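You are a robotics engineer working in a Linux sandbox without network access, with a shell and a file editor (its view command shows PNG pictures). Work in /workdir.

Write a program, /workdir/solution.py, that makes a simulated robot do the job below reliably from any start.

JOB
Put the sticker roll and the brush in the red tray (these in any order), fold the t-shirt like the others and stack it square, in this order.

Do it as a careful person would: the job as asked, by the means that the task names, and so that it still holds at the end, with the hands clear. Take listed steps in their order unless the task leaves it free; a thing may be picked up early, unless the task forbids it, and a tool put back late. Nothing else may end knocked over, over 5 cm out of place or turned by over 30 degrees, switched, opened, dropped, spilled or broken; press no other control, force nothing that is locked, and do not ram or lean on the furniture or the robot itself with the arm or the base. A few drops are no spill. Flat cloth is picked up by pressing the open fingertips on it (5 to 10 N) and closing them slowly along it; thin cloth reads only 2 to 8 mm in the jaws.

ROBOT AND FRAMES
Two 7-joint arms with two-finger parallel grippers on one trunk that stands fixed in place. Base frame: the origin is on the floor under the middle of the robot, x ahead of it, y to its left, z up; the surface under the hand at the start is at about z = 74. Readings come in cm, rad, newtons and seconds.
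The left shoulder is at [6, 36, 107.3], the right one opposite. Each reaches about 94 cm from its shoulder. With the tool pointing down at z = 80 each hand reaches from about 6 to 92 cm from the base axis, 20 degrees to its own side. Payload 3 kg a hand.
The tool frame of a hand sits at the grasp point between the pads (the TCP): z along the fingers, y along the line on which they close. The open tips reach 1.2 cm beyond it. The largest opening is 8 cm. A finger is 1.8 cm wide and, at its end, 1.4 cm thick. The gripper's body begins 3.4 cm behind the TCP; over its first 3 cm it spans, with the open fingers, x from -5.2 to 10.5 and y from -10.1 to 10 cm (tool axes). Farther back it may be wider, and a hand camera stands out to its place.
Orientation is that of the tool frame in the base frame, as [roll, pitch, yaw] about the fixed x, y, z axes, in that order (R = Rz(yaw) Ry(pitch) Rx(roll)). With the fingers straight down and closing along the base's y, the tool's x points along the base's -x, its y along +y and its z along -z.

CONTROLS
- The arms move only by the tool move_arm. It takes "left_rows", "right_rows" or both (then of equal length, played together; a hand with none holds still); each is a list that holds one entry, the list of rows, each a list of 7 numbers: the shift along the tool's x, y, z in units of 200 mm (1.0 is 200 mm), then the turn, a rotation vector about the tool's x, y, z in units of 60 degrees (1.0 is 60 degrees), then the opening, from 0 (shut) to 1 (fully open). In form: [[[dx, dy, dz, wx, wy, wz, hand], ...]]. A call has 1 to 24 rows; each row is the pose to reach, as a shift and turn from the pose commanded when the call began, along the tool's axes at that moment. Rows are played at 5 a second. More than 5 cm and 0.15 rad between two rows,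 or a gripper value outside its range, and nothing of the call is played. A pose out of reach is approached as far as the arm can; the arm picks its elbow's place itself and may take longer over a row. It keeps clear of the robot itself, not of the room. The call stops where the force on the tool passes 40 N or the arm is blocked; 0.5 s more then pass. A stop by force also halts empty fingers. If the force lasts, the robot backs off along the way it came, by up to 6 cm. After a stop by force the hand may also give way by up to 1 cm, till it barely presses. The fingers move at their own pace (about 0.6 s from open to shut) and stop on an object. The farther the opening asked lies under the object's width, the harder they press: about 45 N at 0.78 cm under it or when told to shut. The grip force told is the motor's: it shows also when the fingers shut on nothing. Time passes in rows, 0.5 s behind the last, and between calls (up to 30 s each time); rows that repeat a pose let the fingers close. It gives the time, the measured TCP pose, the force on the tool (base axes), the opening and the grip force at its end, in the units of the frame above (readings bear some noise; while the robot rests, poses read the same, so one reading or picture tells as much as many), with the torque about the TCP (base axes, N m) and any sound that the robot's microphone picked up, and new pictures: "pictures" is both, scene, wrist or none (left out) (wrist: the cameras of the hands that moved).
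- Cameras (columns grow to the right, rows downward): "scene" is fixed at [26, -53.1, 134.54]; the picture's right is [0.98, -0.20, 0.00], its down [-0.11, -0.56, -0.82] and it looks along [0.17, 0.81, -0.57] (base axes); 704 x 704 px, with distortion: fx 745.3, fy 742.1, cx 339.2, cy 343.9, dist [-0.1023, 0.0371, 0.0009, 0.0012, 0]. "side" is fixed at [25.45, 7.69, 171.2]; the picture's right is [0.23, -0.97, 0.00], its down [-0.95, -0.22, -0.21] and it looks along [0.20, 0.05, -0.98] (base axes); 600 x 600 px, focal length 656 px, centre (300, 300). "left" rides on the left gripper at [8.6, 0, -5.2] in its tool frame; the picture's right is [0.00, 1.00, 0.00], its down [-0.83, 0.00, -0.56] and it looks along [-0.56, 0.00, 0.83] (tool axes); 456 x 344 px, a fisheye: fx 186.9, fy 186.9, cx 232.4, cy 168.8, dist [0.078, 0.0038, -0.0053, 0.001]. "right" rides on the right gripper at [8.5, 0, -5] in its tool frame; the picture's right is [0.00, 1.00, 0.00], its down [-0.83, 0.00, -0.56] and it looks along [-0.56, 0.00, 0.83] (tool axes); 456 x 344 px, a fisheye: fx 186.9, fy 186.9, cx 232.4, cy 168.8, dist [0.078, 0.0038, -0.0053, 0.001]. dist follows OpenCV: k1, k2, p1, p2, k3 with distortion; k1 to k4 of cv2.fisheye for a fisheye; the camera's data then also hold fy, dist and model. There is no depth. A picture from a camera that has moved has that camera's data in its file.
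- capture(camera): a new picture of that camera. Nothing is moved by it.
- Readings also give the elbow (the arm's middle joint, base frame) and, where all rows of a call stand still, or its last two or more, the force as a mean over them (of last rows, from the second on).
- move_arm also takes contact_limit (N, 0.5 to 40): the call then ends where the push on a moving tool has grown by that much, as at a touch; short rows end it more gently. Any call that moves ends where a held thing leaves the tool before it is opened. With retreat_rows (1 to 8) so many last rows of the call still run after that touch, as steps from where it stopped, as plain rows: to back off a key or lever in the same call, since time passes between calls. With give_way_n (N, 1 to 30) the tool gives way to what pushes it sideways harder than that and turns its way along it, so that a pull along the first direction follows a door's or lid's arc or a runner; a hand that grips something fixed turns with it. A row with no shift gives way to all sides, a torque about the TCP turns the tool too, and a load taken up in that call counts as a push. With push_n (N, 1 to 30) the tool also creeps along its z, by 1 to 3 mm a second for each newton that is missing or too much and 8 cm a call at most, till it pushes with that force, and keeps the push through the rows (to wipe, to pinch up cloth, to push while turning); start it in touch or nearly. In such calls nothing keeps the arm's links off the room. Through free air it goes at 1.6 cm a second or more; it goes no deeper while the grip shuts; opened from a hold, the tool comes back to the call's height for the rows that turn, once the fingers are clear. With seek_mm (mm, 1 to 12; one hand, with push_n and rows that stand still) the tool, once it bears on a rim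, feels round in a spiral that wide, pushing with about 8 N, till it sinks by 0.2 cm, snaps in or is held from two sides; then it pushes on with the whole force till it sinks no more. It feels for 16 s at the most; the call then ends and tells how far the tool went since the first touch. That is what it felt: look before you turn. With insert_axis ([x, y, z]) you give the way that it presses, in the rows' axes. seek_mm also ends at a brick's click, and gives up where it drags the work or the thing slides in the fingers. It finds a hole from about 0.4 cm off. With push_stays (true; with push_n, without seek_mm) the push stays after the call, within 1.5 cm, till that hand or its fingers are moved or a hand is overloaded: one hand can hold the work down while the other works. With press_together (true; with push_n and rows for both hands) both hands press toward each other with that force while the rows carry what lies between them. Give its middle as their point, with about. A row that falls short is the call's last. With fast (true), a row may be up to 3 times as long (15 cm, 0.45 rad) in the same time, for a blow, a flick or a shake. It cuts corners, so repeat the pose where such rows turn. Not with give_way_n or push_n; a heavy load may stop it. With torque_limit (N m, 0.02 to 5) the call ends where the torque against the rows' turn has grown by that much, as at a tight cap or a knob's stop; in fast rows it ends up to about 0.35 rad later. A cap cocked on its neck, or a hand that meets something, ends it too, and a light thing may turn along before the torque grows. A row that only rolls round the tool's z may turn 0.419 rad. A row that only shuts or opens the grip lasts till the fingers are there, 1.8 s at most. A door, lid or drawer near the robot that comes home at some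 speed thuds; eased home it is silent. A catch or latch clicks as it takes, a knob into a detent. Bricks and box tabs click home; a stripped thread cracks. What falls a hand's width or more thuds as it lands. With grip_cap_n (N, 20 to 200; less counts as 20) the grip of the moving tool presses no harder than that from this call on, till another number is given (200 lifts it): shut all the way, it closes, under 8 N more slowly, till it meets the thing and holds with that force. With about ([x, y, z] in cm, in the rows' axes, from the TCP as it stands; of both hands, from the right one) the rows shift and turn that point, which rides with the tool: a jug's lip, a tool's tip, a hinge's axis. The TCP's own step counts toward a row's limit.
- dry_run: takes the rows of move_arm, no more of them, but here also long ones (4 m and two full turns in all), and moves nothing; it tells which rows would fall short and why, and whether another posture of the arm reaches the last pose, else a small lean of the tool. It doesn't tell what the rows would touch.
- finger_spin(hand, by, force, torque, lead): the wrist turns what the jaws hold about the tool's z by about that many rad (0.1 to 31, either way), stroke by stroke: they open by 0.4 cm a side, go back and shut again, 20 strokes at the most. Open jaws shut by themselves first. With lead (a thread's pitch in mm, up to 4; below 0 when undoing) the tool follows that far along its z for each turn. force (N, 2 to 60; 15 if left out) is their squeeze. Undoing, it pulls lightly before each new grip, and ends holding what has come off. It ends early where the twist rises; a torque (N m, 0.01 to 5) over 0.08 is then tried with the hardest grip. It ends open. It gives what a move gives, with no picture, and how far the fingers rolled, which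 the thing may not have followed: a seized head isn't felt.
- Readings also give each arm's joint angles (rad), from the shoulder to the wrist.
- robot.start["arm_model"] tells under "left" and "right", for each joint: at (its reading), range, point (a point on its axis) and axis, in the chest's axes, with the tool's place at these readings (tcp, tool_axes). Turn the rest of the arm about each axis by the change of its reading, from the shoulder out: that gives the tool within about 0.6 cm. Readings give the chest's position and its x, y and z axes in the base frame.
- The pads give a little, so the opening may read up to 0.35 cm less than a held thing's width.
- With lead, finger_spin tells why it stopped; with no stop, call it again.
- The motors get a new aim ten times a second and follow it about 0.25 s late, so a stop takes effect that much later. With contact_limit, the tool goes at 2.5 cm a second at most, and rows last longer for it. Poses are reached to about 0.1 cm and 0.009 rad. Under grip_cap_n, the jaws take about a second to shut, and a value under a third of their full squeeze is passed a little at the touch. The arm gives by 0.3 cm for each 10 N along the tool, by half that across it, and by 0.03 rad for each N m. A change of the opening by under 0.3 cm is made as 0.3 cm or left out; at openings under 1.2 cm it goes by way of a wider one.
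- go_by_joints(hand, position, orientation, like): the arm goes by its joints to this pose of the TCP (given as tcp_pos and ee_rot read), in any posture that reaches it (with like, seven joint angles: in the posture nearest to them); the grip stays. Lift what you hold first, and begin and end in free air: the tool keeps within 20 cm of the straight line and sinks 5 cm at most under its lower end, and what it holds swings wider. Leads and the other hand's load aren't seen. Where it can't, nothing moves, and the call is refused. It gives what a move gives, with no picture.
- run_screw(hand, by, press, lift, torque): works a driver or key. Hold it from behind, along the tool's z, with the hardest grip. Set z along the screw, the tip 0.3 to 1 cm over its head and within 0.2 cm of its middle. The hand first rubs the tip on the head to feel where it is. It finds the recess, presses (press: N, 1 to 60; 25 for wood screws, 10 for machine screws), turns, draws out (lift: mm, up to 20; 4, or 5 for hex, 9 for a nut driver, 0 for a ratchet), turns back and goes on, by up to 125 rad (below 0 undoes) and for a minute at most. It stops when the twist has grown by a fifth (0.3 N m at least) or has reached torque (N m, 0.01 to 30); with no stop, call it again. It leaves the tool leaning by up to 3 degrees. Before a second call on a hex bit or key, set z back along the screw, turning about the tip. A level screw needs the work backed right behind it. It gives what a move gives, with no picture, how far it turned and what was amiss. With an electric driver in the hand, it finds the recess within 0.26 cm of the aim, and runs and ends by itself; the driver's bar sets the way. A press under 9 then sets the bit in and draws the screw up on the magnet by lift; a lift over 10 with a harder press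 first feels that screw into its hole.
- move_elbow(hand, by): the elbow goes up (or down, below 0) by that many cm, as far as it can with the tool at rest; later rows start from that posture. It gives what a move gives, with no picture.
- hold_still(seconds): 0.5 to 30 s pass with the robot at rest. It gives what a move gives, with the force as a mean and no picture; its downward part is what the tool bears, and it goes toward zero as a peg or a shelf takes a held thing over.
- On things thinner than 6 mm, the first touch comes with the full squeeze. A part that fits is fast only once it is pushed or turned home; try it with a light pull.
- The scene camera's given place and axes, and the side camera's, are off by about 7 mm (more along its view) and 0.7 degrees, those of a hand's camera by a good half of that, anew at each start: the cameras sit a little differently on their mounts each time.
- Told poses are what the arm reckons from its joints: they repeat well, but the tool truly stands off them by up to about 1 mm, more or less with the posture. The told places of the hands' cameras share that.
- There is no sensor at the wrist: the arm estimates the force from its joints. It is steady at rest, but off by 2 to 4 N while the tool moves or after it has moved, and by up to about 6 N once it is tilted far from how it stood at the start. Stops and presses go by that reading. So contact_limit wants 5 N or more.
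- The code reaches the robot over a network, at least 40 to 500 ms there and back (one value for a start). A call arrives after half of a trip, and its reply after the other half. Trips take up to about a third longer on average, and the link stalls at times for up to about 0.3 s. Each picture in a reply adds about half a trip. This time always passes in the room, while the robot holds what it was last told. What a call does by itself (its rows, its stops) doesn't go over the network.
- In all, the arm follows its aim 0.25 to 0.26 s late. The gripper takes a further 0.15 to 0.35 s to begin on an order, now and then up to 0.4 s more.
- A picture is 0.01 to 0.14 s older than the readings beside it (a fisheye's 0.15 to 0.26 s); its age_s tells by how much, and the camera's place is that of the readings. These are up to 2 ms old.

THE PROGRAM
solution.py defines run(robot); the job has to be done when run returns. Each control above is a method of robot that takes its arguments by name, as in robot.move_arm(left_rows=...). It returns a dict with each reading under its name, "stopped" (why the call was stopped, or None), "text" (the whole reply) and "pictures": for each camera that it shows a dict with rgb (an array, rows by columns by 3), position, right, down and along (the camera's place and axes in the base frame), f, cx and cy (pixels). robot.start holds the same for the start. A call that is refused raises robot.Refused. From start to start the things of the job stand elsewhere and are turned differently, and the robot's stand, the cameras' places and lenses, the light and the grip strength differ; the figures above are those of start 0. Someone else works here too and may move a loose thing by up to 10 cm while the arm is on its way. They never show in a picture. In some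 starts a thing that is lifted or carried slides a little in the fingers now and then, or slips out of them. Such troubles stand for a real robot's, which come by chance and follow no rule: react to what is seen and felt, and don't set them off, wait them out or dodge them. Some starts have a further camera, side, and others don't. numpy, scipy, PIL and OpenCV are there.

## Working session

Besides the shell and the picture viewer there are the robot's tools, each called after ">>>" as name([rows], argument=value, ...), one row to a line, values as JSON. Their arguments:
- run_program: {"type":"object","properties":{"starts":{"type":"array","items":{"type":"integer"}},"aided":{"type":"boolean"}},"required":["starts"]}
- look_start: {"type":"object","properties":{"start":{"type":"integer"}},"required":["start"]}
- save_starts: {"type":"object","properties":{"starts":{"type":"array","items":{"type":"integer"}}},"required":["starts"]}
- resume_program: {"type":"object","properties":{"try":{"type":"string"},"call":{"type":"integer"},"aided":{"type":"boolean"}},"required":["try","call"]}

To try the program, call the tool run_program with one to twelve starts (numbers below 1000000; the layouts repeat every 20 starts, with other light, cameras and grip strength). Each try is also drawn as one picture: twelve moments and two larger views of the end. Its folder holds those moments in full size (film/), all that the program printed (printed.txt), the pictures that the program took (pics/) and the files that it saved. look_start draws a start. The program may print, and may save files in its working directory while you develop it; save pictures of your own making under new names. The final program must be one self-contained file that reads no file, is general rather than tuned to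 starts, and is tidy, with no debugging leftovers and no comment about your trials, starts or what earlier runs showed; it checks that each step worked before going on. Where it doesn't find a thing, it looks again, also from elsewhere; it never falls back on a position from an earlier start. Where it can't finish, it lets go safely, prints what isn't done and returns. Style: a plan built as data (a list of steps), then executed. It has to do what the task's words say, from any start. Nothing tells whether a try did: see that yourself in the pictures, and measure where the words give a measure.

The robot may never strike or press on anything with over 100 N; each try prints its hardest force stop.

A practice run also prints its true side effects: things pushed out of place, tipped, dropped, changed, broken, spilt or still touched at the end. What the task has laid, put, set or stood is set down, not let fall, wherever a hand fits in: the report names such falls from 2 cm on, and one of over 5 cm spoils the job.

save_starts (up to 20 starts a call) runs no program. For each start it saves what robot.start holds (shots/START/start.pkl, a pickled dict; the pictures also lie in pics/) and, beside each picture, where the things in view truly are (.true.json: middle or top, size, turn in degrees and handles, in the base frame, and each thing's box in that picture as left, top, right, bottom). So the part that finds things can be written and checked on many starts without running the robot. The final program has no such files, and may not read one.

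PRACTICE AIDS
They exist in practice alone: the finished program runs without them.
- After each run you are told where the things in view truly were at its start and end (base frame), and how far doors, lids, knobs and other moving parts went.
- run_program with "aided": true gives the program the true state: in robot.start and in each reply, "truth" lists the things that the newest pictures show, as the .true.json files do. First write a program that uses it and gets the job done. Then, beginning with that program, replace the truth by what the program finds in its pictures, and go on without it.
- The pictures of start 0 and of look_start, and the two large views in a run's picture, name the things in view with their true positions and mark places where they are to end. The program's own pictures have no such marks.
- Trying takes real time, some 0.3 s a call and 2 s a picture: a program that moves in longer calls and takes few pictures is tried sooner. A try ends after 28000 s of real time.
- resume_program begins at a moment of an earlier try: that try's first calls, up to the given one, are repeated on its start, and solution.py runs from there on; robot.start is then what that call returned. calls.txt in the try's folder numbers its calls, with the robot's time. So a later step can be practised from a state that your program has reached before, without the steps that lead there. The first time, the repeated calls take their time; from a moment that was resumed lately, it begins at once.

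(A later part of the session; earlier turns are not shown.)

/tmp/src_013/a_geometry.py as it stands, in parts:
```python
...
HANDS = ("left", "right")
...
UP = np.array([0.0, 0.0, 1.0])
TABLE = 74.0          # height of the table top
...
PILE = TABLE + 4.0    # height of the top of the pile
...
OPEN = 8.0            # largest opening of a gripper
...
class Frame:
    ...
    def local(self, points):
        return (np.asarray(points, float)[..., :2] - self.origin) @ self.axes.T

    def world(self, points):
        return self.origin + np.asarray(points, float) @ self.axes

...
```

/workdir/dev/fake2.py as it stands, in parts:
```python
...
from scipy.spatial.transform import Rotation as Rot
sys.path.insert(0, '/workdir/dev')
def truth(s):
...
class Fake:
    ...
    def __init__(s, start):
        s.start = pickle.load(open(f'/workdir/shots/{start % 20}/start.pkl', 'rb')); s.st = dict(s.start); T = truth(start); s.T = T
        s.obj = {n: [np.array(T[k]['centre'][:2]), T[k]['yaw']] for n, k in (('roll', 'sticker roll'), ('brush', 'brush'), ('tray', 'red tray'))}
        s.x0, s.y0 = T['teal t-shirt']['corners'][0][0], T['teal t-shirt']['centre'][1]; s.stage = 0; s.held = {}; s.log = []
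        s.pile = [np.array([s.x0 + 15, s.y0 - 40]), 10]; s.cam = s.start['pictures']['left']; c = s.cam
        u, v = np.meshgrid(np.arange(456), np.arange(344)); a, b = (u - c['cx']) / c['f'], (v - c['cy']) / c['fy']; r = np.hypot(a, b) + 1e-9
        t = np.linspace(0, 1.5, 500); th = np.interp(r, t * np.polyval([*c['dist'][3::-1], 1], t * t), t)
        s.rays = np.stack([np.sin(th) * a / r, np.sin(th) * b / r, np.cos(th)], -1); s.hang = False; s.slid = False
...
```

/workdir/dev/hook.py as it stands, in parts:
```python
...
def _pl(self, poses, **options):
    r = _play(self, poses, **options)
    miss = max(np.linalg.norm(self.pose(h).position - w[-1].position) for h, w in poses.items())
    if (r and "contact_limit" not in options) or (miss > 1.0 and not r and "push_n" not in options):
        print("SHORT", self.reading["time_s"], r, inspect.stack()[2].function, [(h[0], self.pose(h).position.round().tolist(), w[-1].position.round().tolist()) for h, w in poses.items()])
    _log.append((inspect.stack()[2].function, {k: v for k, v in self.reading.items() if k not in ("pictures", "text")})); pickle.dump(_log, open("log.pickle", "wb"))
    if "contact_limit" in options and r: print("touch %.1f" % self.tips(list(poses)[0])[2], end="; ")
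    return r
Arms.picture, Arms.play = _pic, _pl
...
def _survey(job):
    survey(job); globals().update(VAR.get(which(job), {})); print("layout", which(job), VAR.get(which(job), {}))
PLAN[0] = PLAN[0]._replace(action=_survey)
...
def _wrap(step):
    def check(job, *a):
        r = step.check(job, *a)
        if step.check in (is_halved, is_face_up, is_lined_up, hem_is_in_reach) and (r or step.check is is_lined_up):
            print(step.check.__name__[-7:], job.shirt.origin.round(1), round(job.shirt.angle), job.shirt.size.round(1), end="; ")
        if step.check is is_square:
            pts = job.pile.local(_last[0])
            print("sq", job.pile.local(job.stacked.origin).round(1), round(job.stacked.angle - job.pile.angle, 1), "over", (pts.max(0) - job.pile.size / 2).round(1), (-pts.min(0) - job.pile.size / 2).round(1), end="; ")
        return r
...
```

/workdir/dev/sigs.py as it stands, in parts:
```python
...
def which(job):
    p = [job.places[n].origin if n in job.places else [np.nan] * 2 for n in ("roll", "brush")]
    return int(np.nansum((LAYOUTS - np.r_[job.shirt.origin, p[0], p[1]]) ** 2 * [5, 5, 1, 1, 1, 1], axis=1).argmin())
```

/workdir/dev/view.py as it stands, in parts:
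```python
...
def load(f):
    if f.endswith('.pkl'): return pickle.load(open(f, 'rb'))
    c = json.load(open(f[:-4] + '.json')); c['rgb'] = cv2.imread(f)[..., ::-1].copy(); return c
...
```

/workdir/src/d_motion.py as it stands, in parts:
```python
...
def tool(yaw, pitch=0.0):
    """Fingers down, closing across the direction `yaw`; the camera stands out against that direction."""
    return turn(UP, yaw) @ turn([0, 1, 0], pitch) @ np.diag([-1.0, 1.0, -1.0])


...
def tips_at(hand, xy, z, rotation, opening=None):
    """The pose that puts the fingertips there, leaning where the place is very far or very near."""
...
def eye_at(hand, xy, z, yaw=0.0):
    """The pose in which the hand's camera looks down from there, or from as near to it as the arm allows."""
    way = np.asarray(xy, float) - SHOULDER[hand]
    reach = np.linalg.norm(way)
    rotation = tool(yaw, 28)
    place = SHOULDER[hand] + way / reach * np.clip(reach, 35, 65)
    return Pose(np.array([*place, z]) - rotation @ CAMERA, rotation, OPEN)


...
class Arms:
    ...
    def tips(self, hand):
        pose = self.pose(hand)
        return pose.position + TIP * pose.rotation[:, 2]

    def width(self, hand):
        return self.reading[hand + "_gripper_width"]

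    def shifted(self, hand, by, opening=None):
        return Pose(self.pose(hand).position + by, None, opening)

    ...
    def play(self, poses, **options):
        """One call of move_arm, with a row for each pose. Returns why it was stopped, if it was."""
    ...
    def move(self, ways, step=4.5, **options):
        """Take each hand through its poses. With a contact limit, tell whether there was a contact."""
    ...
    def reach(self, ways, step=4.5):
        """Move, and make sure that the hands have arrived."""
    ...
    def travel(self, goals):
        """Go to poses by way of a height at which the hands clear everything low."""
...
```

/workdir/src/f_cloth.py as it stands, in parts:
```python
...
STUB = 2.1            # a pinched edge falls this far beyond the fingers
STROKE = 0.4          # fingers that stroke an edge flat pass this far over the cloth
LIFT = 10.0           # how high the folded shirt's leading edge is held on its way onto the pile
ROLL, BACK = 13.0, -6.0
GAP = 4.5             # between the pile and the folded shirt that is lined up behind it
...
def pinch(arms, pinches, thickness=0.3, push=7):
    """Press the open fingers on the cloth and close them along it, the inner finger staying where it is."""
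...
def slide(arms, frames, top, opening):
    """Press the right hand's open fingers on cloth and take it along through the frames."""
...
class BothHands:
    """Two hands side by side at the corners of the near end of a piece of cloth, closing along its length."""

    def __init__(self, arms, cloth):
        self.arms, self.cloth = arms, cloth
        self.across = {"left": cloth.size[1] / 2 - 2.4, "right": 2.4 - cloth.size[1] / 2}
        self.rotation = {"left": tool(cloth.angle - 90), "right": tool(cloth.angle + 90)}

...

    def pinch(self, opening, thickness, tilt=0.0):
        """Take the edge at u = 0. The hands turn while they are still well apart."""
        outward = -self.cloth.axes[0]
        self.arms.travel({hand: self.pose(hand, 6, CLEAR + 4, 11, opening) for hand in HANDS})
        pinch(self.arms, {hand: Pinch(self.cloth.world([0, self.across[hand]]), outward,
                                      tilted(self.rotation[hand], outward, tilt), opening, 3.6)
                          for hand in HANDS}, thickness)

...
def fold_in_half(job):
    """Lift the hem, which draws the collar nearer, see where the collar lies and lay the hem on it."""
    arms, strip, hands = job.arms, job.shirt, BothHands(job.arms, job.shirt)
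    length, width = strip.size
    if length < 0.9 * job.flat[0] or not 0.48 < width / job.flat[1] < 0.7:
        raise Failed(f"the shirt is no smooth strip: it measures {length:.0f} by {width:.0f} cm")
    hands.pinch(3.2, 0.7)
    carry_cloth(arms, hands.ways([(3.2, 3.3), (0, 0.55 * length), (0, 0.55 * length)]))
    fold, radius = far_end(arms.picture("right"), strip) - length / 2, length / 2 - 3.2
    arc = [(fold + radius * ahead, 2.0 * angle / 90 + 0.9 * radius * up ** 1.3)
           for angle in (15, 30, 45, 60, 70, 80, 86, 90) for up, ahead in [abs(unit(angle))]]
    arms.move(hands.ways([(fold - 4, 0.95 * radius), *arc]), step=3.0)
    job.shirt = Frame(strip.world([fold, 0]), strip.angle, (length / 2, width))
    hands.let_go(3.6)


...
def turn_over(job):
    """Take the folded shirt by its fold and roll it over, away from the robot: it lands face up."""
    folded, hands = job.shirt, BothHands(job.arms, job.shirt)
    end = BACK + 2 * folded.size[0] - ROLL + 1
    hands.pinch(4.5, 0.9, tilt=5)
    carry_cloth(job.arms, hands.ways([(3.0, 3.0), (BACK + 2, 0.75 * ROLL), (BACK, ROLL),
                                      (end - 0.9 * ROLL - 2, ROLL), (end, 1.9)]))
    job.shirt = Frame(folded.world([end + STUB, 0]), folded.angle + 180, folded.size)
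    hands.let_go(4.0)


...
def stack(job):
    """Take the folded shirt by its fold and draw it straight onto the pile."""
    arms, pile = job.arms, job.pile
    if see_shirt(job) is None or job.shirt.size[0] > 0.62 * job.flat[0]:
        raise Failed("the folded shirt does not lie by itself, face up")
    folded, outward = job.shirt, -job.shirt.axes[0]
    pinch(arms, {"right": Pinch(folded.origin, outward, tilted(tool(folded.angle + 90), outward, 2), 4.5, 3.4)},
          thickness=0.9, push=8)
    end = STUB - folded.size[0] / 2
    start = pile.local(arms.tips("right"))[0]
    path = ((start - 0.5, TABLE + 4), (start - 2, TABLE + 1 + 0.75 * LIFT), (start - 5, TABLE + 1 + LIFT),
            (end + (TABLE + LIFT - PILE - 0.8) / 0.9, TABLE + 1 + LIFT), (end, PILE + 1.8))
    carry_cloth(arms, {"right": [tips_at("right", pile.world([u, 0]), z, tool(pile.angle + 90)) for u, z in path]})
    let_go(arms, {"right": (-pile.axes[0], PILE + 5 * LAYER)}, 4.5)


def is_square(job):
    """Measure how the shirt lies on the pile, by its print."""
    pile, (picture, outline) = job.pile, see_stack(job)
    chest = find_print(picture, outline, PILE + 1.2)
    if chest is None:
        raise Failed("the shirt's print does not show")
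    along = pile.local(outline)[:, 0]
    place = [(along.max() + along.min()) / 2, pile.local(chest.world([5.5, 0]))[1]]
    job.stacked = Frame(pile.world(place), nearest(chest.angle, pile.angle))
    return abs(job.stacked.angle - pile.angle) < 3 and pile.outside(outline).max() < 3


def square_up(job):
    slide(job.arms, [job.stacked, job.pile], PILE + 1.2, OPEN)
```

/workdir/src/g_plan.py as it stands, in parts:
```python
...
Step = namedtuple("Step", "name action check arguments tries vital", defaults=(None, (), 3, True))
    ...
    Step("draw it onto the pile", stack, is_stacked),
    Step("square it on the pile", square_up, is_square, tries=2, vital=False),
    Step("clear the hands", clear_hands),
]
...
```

View /workdir/v/b.jpg

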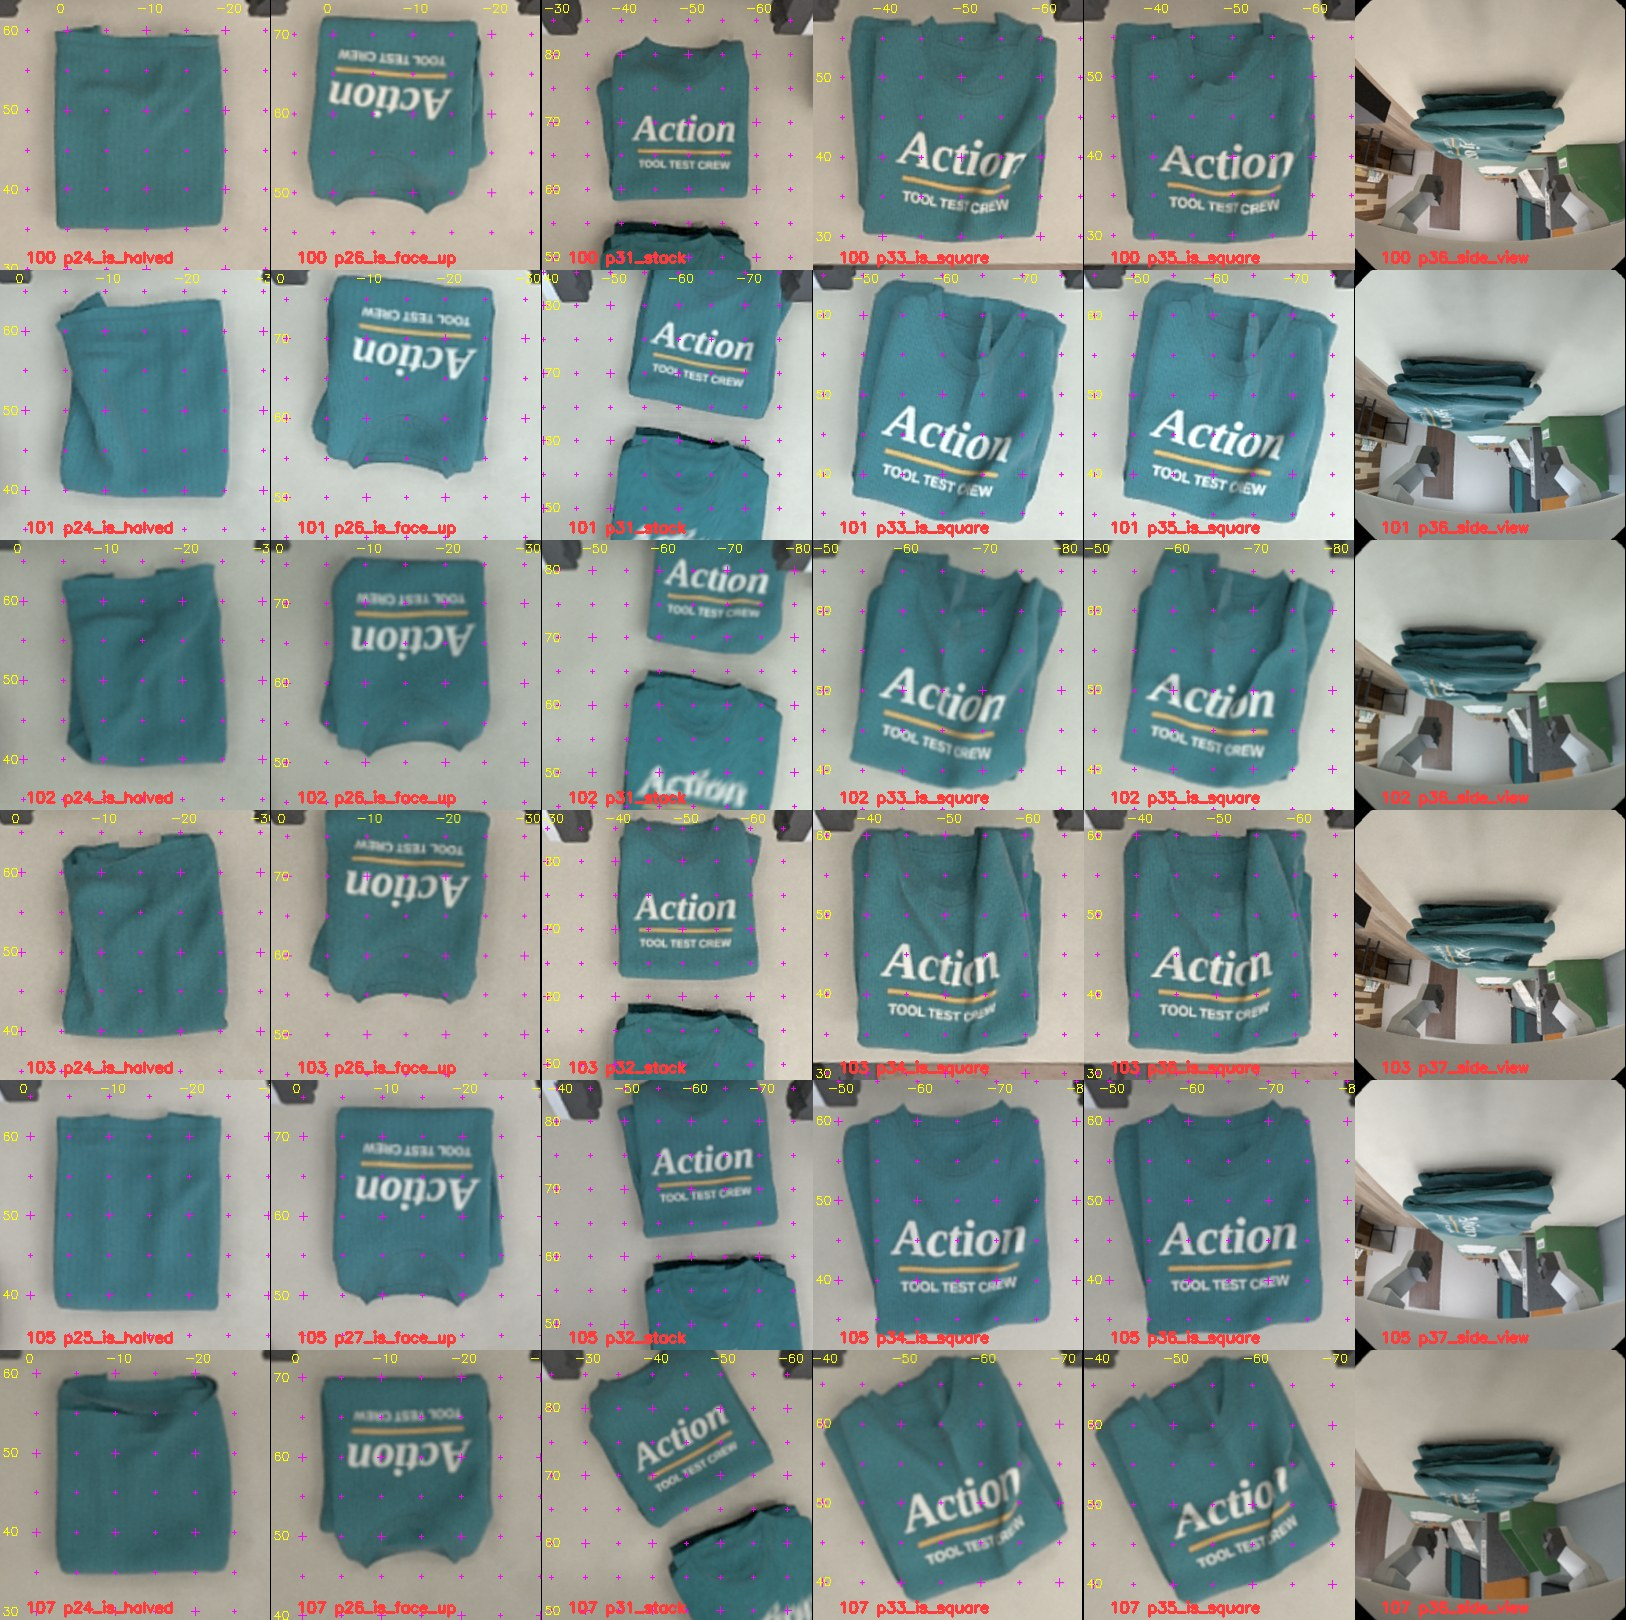

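View /workdir/v/a.jpg

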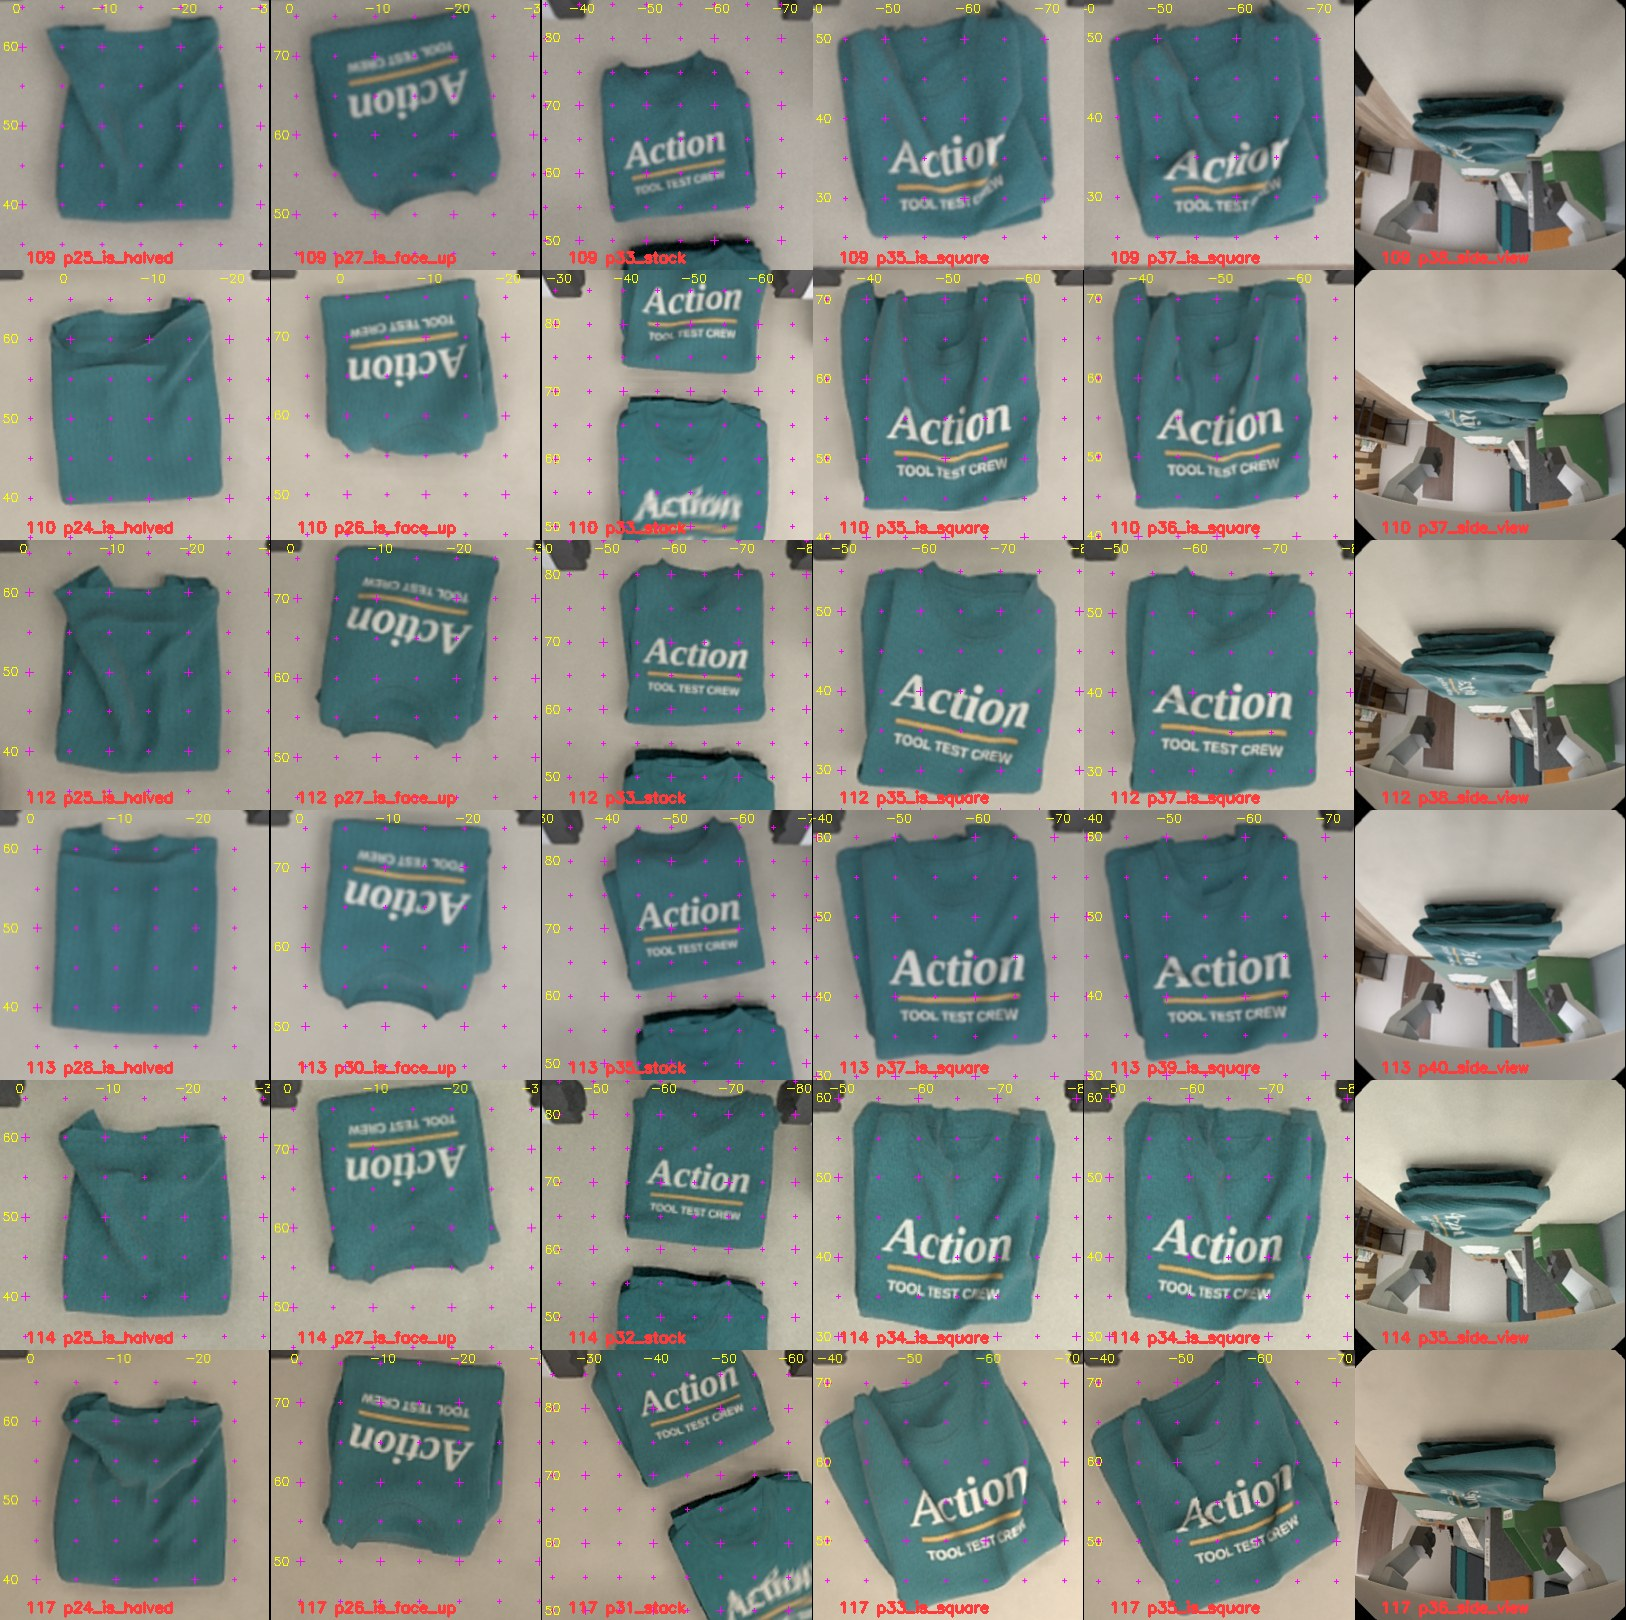

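```bash
cd /workdir; python3 - <<'EOF'
import pickle,glob,numpy as np
for s in (100,105,113,101,102,103,107,109,110,112,114,117):
    L=pickle.load(open(f'runs/015_start{s}/log.pickle','rb')); o=str(s)
    prev=None
    for n,r in L:
        if n in('carry_cloth','fold_in_half'):
            o+=' %s%.2f/%.2f'%(n[0],r['left_gripper_width'],r['right_gripper_width'])
    print(o)
EOF
ls runs | cut -c1-3 | uniq -c | tr '\n' ' '; for r in 001 002 003 004 005 006 007 008; do f=$(ls -d runs/${r}_* | head -1); echo $f $(grep -o '^def [a-z_]*' $f/solution.py | cut -c5- | tail -14 | tr '\n' ' '); done; python3 dev/show.py 015:100,105,101,109,112,117 2 300 hem_is_in_reach#-1:29,fold_in_half:raw,is_halved#-1:17
```

```text
100 c0.38/0.35 c0.38/0.35 c0.45/0.49 c0.45/0.45 c0.35/0.35 c0.35/0.35 f0.35/0.35 c0.77/0.70 c0.77/0.70 c8.01/0.38 c8.01/0.38
105 c0.34/0.39 c0.34/0.39 c0.36/0.42 c0.34/0.42 c0.67/0.34 c0.67/0.34 f0.67/0.34 c0.70/0.67 c0.70/0.70 c7.78/0.42 c7.78/0.42
113 c0.41/0.39 c0.41/0.39 c0.44/0.44 c0.44/0.41 c0.44/0.62 c0.44/0.62 f0.44/0.62 c0.76/0.76 c0.78/0.76 c7.96/0.39 c7.96/0.39
101 c0.35/0.48 c0.35/0.46 c0.42/0.51 c0.42/0.48 c0.24/0.29 c0.24/0.29 f0.24/0.29 c0.75/0.73 c0.75/0.75 c7.74/0.42 c7.74/0.42
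102 c0.38/0.34 c0.38/0.34 c0.38/0.34 c0.38/0.36 c0.20/0.42 c0.20/0.42 f0.21/0.42 c0.61/0.73 c0.49/0.78 c8.00/0.36 c8.00/0.36
103 c0.24/0.39 c0.24/0.39 c0.39/0.39 c0.39/0.39 c0.30/0.36 c0.30/0.36 f0.30/0.39 c0.81/0.78 c0.84/0.81 c8.01/0.33 c8.01/0.36
107 c0.37/0.41 c0.34/0.41 c0.37/0.44 c0.37/0.41 c0.24/0.48 c0.24/0.48 f0.27/0.48 c0.82/0.71 c0.82/0.75 c7.99/0.48 c7.99/0.51
109 c0.24/0.32 c0.24/0.32 c0.36/0.36 c0.36/0.36 c0.24/0.36 c0.24/0.36 f0.24/0.36 c0.44/0.64 c0.44/0.64 c8.00/0.40 c8.00/0.40
110 c0.30/0.34 c0.30/0.34 c0.27/0.42 c0.27/0.42 c0.46/0.27 c0.46/0.27 f0.46/0.27 c0.72/0.76 c0.72/0.76 c8.02/0.34 c8.02/0.34
112 c0.38/0.41 c0.38/0.41 c0.41/0.43 c0.41/0.41 c0.32/0.35 c0.32/0.35 f0.32/0.35 c0.70/0.78 c0.70/0.84 c8.00/0.61 c8.00/0.46
114 c0.37/0.36 c0.37/0.36 c0.22/0.36 c0.22/0.34 c0.29/0.26 c0.29/0.26 f0.29/0.26 c0.65/0.75 c0.65/0.75 c7.74/0.51 c7.74/0.49
117 c0.36/0.36 c0.34/0.34 c0.56/0.36 c0.50/0.36 c0.25/0.28 c0.25/0.28 f0.25/0.31 c0.67/0.70 c0.70/0.70 c7.98/0.42 c7.98/0.42
      1 002       1 003       3 004       1 005       6 006       1 007      12 008      12 009      12 010      12 011      12 012      12 013       1 014      12 015 
runs/002_start0 rz ry rx tool run
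runs/003_start13 rz ry rx tool project pinch run
runs/004_start12 rz ry rx tool project pinch pinch side run
runs/005_start12 rz ry rx tool project pinch pinch run
runs/006_start12 cloth_near hem_frame sleeve find_pile leaned at eye pinch look side_fold half_fold carry which run
runs/007_start10 middle cloth_near hem_frame sleeve find_pile leaned at eye pinch look side_fold half_fold carry run
runs/008_start0 cloth_near hem_frame sleeve find_pile leaned at eye pinch look side_fold half_fold carry which runls: cannot access 'runs/001_*': No such file or directory
grep: /solution.py: No such file or directory
```

View /workdir/v/a.jpg

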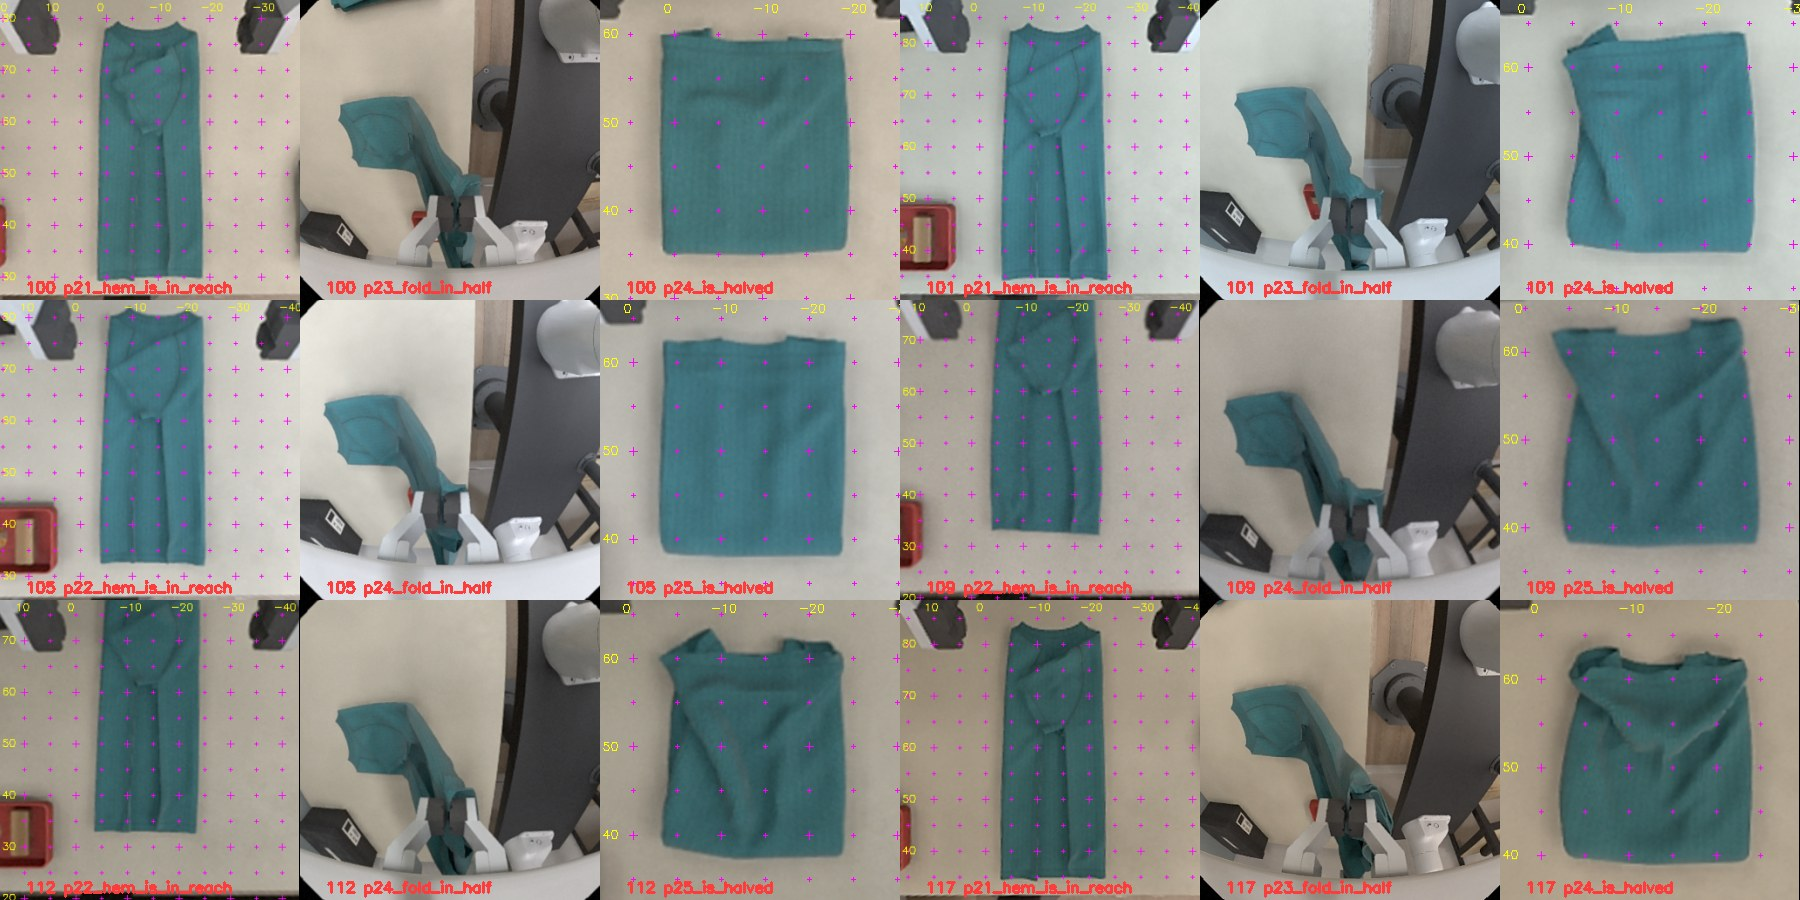

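```bash
cd /workdir; cp -r src /tmp/src_015; cat > dev/ed.py <<'EOF'
def sub(f, a, b):
    f = '/workdir/' + f; s = open(f).read(); assert s.count(a) == 1, (f, a, s.count(a)); open(f, 'w').write(s.replace(a, b))
EOF
python3 - <<'EOF'
import sys; sys.path.insert(0,'/workdir/dev')
from ed import sub
f='src/f_cloth.py'
sub(f,"LIFT = 10.0           # how high the folded shirt's leading edge is held on its way onto the pile\n","HOP, OVER, LOW = 7.0, 4.0, 1.4\nINSET, HEM, FLIPIN = 2.4, (3.2, 3.6, 0, 7), 2.4\n")
sub(f,'''    def __init__(self, arms, cloth):
        self.arms, self.cloth = arms, cloth
        self.across = {"left": cloth.size[1] / 2 - 2.4, "right": 2.4 - cloth.size[1] / 2}''','''    def __init__(self, arms, cloth, inset):
        self.arms, self.cloth = arms, cloth
        self.across = {"left": cloth.size[1] / 2 - inset, "right": inset - cloth.size[1] / 2}''')
sub(f,"def pinch(self, opening, thickness, tilt=0.0):","def pinch(self, thickness, opening, depth, tilt, push):")
sub(f,'''outward, tilt), opening, 3.6)
                          for hand in HANDS}, thickness)''','''outward, tilt), opening, depth)
                          for hand in HANDS}, thickness, push)''')
sub(f,"arms, strip, hands = job.arms, job.shirt, BothHands(job.arms, job.shirt)","arms, strip, hands = job.arms, job.shirt, BothHands(job.arms, job.shirt, INSET)")
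sub(f,"hands.pinch(3.2, 0.7)","hands.pinch(0.7, *HEM)")
sub(f,"folded, hands = job.shirt, BothHands(job.arms, job.shirt)","folded, hands = job.shirt, BothHands(job.arms, job.shirt, FLIPIN)")
sub(f,"hands.pinch(4.5, 0.9, tilt=5)","hands.pinch(0.9, 4.5, 3.6, 5, 7)")
sub(f,'''    start = pile.local(arms.tips("right"))[0]
    path = ((start - 0.5, TABLE + 4), (start - 2, TABLE + 1 + 0.75 * LIFT), (start - 5, TABLE + 1 + LIFT),
            (end + (TABLE + LIFT - PILE - 0.8) / 0.9, TABLE + 1 + LIFT), (end, PILE + 1.8))
''','''    start, edge = pile.local(arms.tips("right"))[0], pile.size[0] / 2
    path = ((start - 0.5, TABLE + 3.5), (edge + 4, TABLE + HOP), (edge - OVER, TABLE + HOP),
            (edge - OVER - 3, PILE + LOW), (end, PILE + LOW))
''')
sub(f,"STROKE = 0.4 ","STROKE = 0.45")
sub('src/d_motion.py',"np.clip(reach, 35, 65)","np.clip(reach, 35, 62)")
sub('src/g_plan.py','''    Step("square it on the pile", square_up, is_square, tries=2, vital=False),\n''','''    Step("square it on the pile", square_up, is_square, tries=1, vital=False),\n''')
sub(f,'''    slide(job.arms, [job.stacked, job.pile], PILE + 1.2, OPEN)
''','''    arms = job.arms
    for u in (1, 7):
        def pose(z, opening):
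            return tips_at("right", job.pile.world([u, job.pile.local(job.stacked.origin)[1]]), z, tool(job.pile.angle), opening)
        arms.travel({"right": pose(PILE + 6, 1.0)})
        arms.reach({"right": pose(PILE + 1.9, 1.0)}, step=1.0)
        arms.play({"right": [arms.pose("right")] * 6}, push_n=SMOOTH)
        arms.play({"right": [arms.pose("right")._replace(opening=w) for w in np.linspace(1, SPAN, 12)]}, push_n=SMOOTH)
        arms.move({"right": arms.shifted("right", 5 * UP)})
''')
sub(f,"return abs(job.stacked.angle - pile.angle) < 3 and","return abs(job.stacked.angle - pile.angle) < 0 and")
sub('dev/hook.py','''if step.check in (is_halved, is_face_up, is_lined_up, hem_is_in_reach) and (r or step.check is is_lined_up):
            print(step.check.__name__[-7:], job.shirt.origin.round(1), round(job.shirt.angle), job.shirt.size.round(1), end="; ")''','''if step.check in (is_halved, is_face_up, is_lined_up, hem_is_in_reach) and r:
            print(step.check.__name__[-5:], round(job.shirt.angle), job.shirt.size.round(1), end="; ")''')
sub('dev/hook.py','''    if "contact_limit" in options and r: print("touch %.1f" % self.tips(list(poses)[0])[2], end="; ")\n''','''    if "contact_limit" in options and r and self.tips(list(poses)[0])[2] > 75.5: print("touch %.1f" % self.tips(list(poses)[0])[2], end="; ")\n''')
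sub('dev/hook.py','''(miss > 1.0 and not r and "push_n" not in options)''','''(miss > 1.0 + 2 * (inspect.stack()[2].function == "travel") and not r and "push_n" not in options)''')
sub('dev/hook.py','''print("layout", which(job), VAR.get(which(job), {}))''','''print(*VAR.get(which(job), {}).values(), end="; ")''')
EOF
cat >> dev/hook.py <<'EOF'
_cc = carry_cloth
def carry_cloth(arms, ways):
    _cc(arms, ways); print("/".join("%.2f" % arms.width(h) for h in ways), end=" ")
EOF
cat > dev/var.py <<'EOF'
SMOOTH, SPAN = 3, 6
_H = [(1.4, (3.2, 3.6, 0, 7)), (1.4, (4.2, 3.4, 6, 7)), (2.4, (4.2, 3.4, 6, 7)), (1.4, (4.2, 3.4, 14, 10))]
_S = [(8, 4, 1.4), (6.5, 3, 1.2), (5.5, 3, 1.2)]
VAR = {k: dict(INSET=_H[i % 4][0], HEM=_H[i % 4][1], HOP=_S[i % 3][0], OVER=_S[i % 3][1], LOW=_S[i % 3][2],
               ROLL=[13, 9][i // 6], FLIPIN=[2.4, 1.6][i // 3 % 2], SMOOTH=[2, 4][i // 2 % 2]) for i, k in enumerate([0, 1, 2, 3, 4, 6, 8, 11, 15, 16, 18, 19])}
EOF
./build.sh dev/sigs.py dev/var.py dev/hook.py; cd /tmp/w/r; python3 /workdir/dev/fake2.py 0 8 2>&1 | tail -30
```

```text
1.4 (3.2, 3.6, 0, 7) 8 4 1.4 13 2.4 2; 0.40/0.40 0.40/0.40 reach 0 [50.2 20.8]; 0.40/0.40 alved 0 [25.  20.8]; 0.40/0.40 ce_up 180 [25.1 20.7]; ed_up 10 [25.1 20.8]; 0.40 sq [-0.   0.1] 0.2 over [-0.7 -0.6] [-0.6 -0.6]; sq [-0.   0.1] 0.2 over [-0.7 -0.6] [-0.6 -0.6]; Not done: square it on the pile
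== 0 time 298 [('roll', [-4.1, 0.0], 30), ('brush', [3.1, 0.0], 90)]
2.4 (4.2, 3.4, 6, 7) 8 4 1.4 9 2.4 4; 0.40/0.40 0.40/0.40 reach 0 [50.2 20.8]; 0.40/0.40 alved 0 [25.  20.7]; 0.40/0.40 ce_up 180 [25.  20.7]; ed_up 10 [25.2 20.8]; 0.40 sq [ 0. -0.] 0.1 over [-0.7 -0.5] [-0.7 -0.6]; sq [ 0. -0.] 0.1 over [-0.7 -0.5] [-0.7 -0.6]; Not done: square it on the pile
== 8 time 300 [('roll', [-4.0, -0.1], 30), ('brush', [3.0, -0.0], 90)]
```

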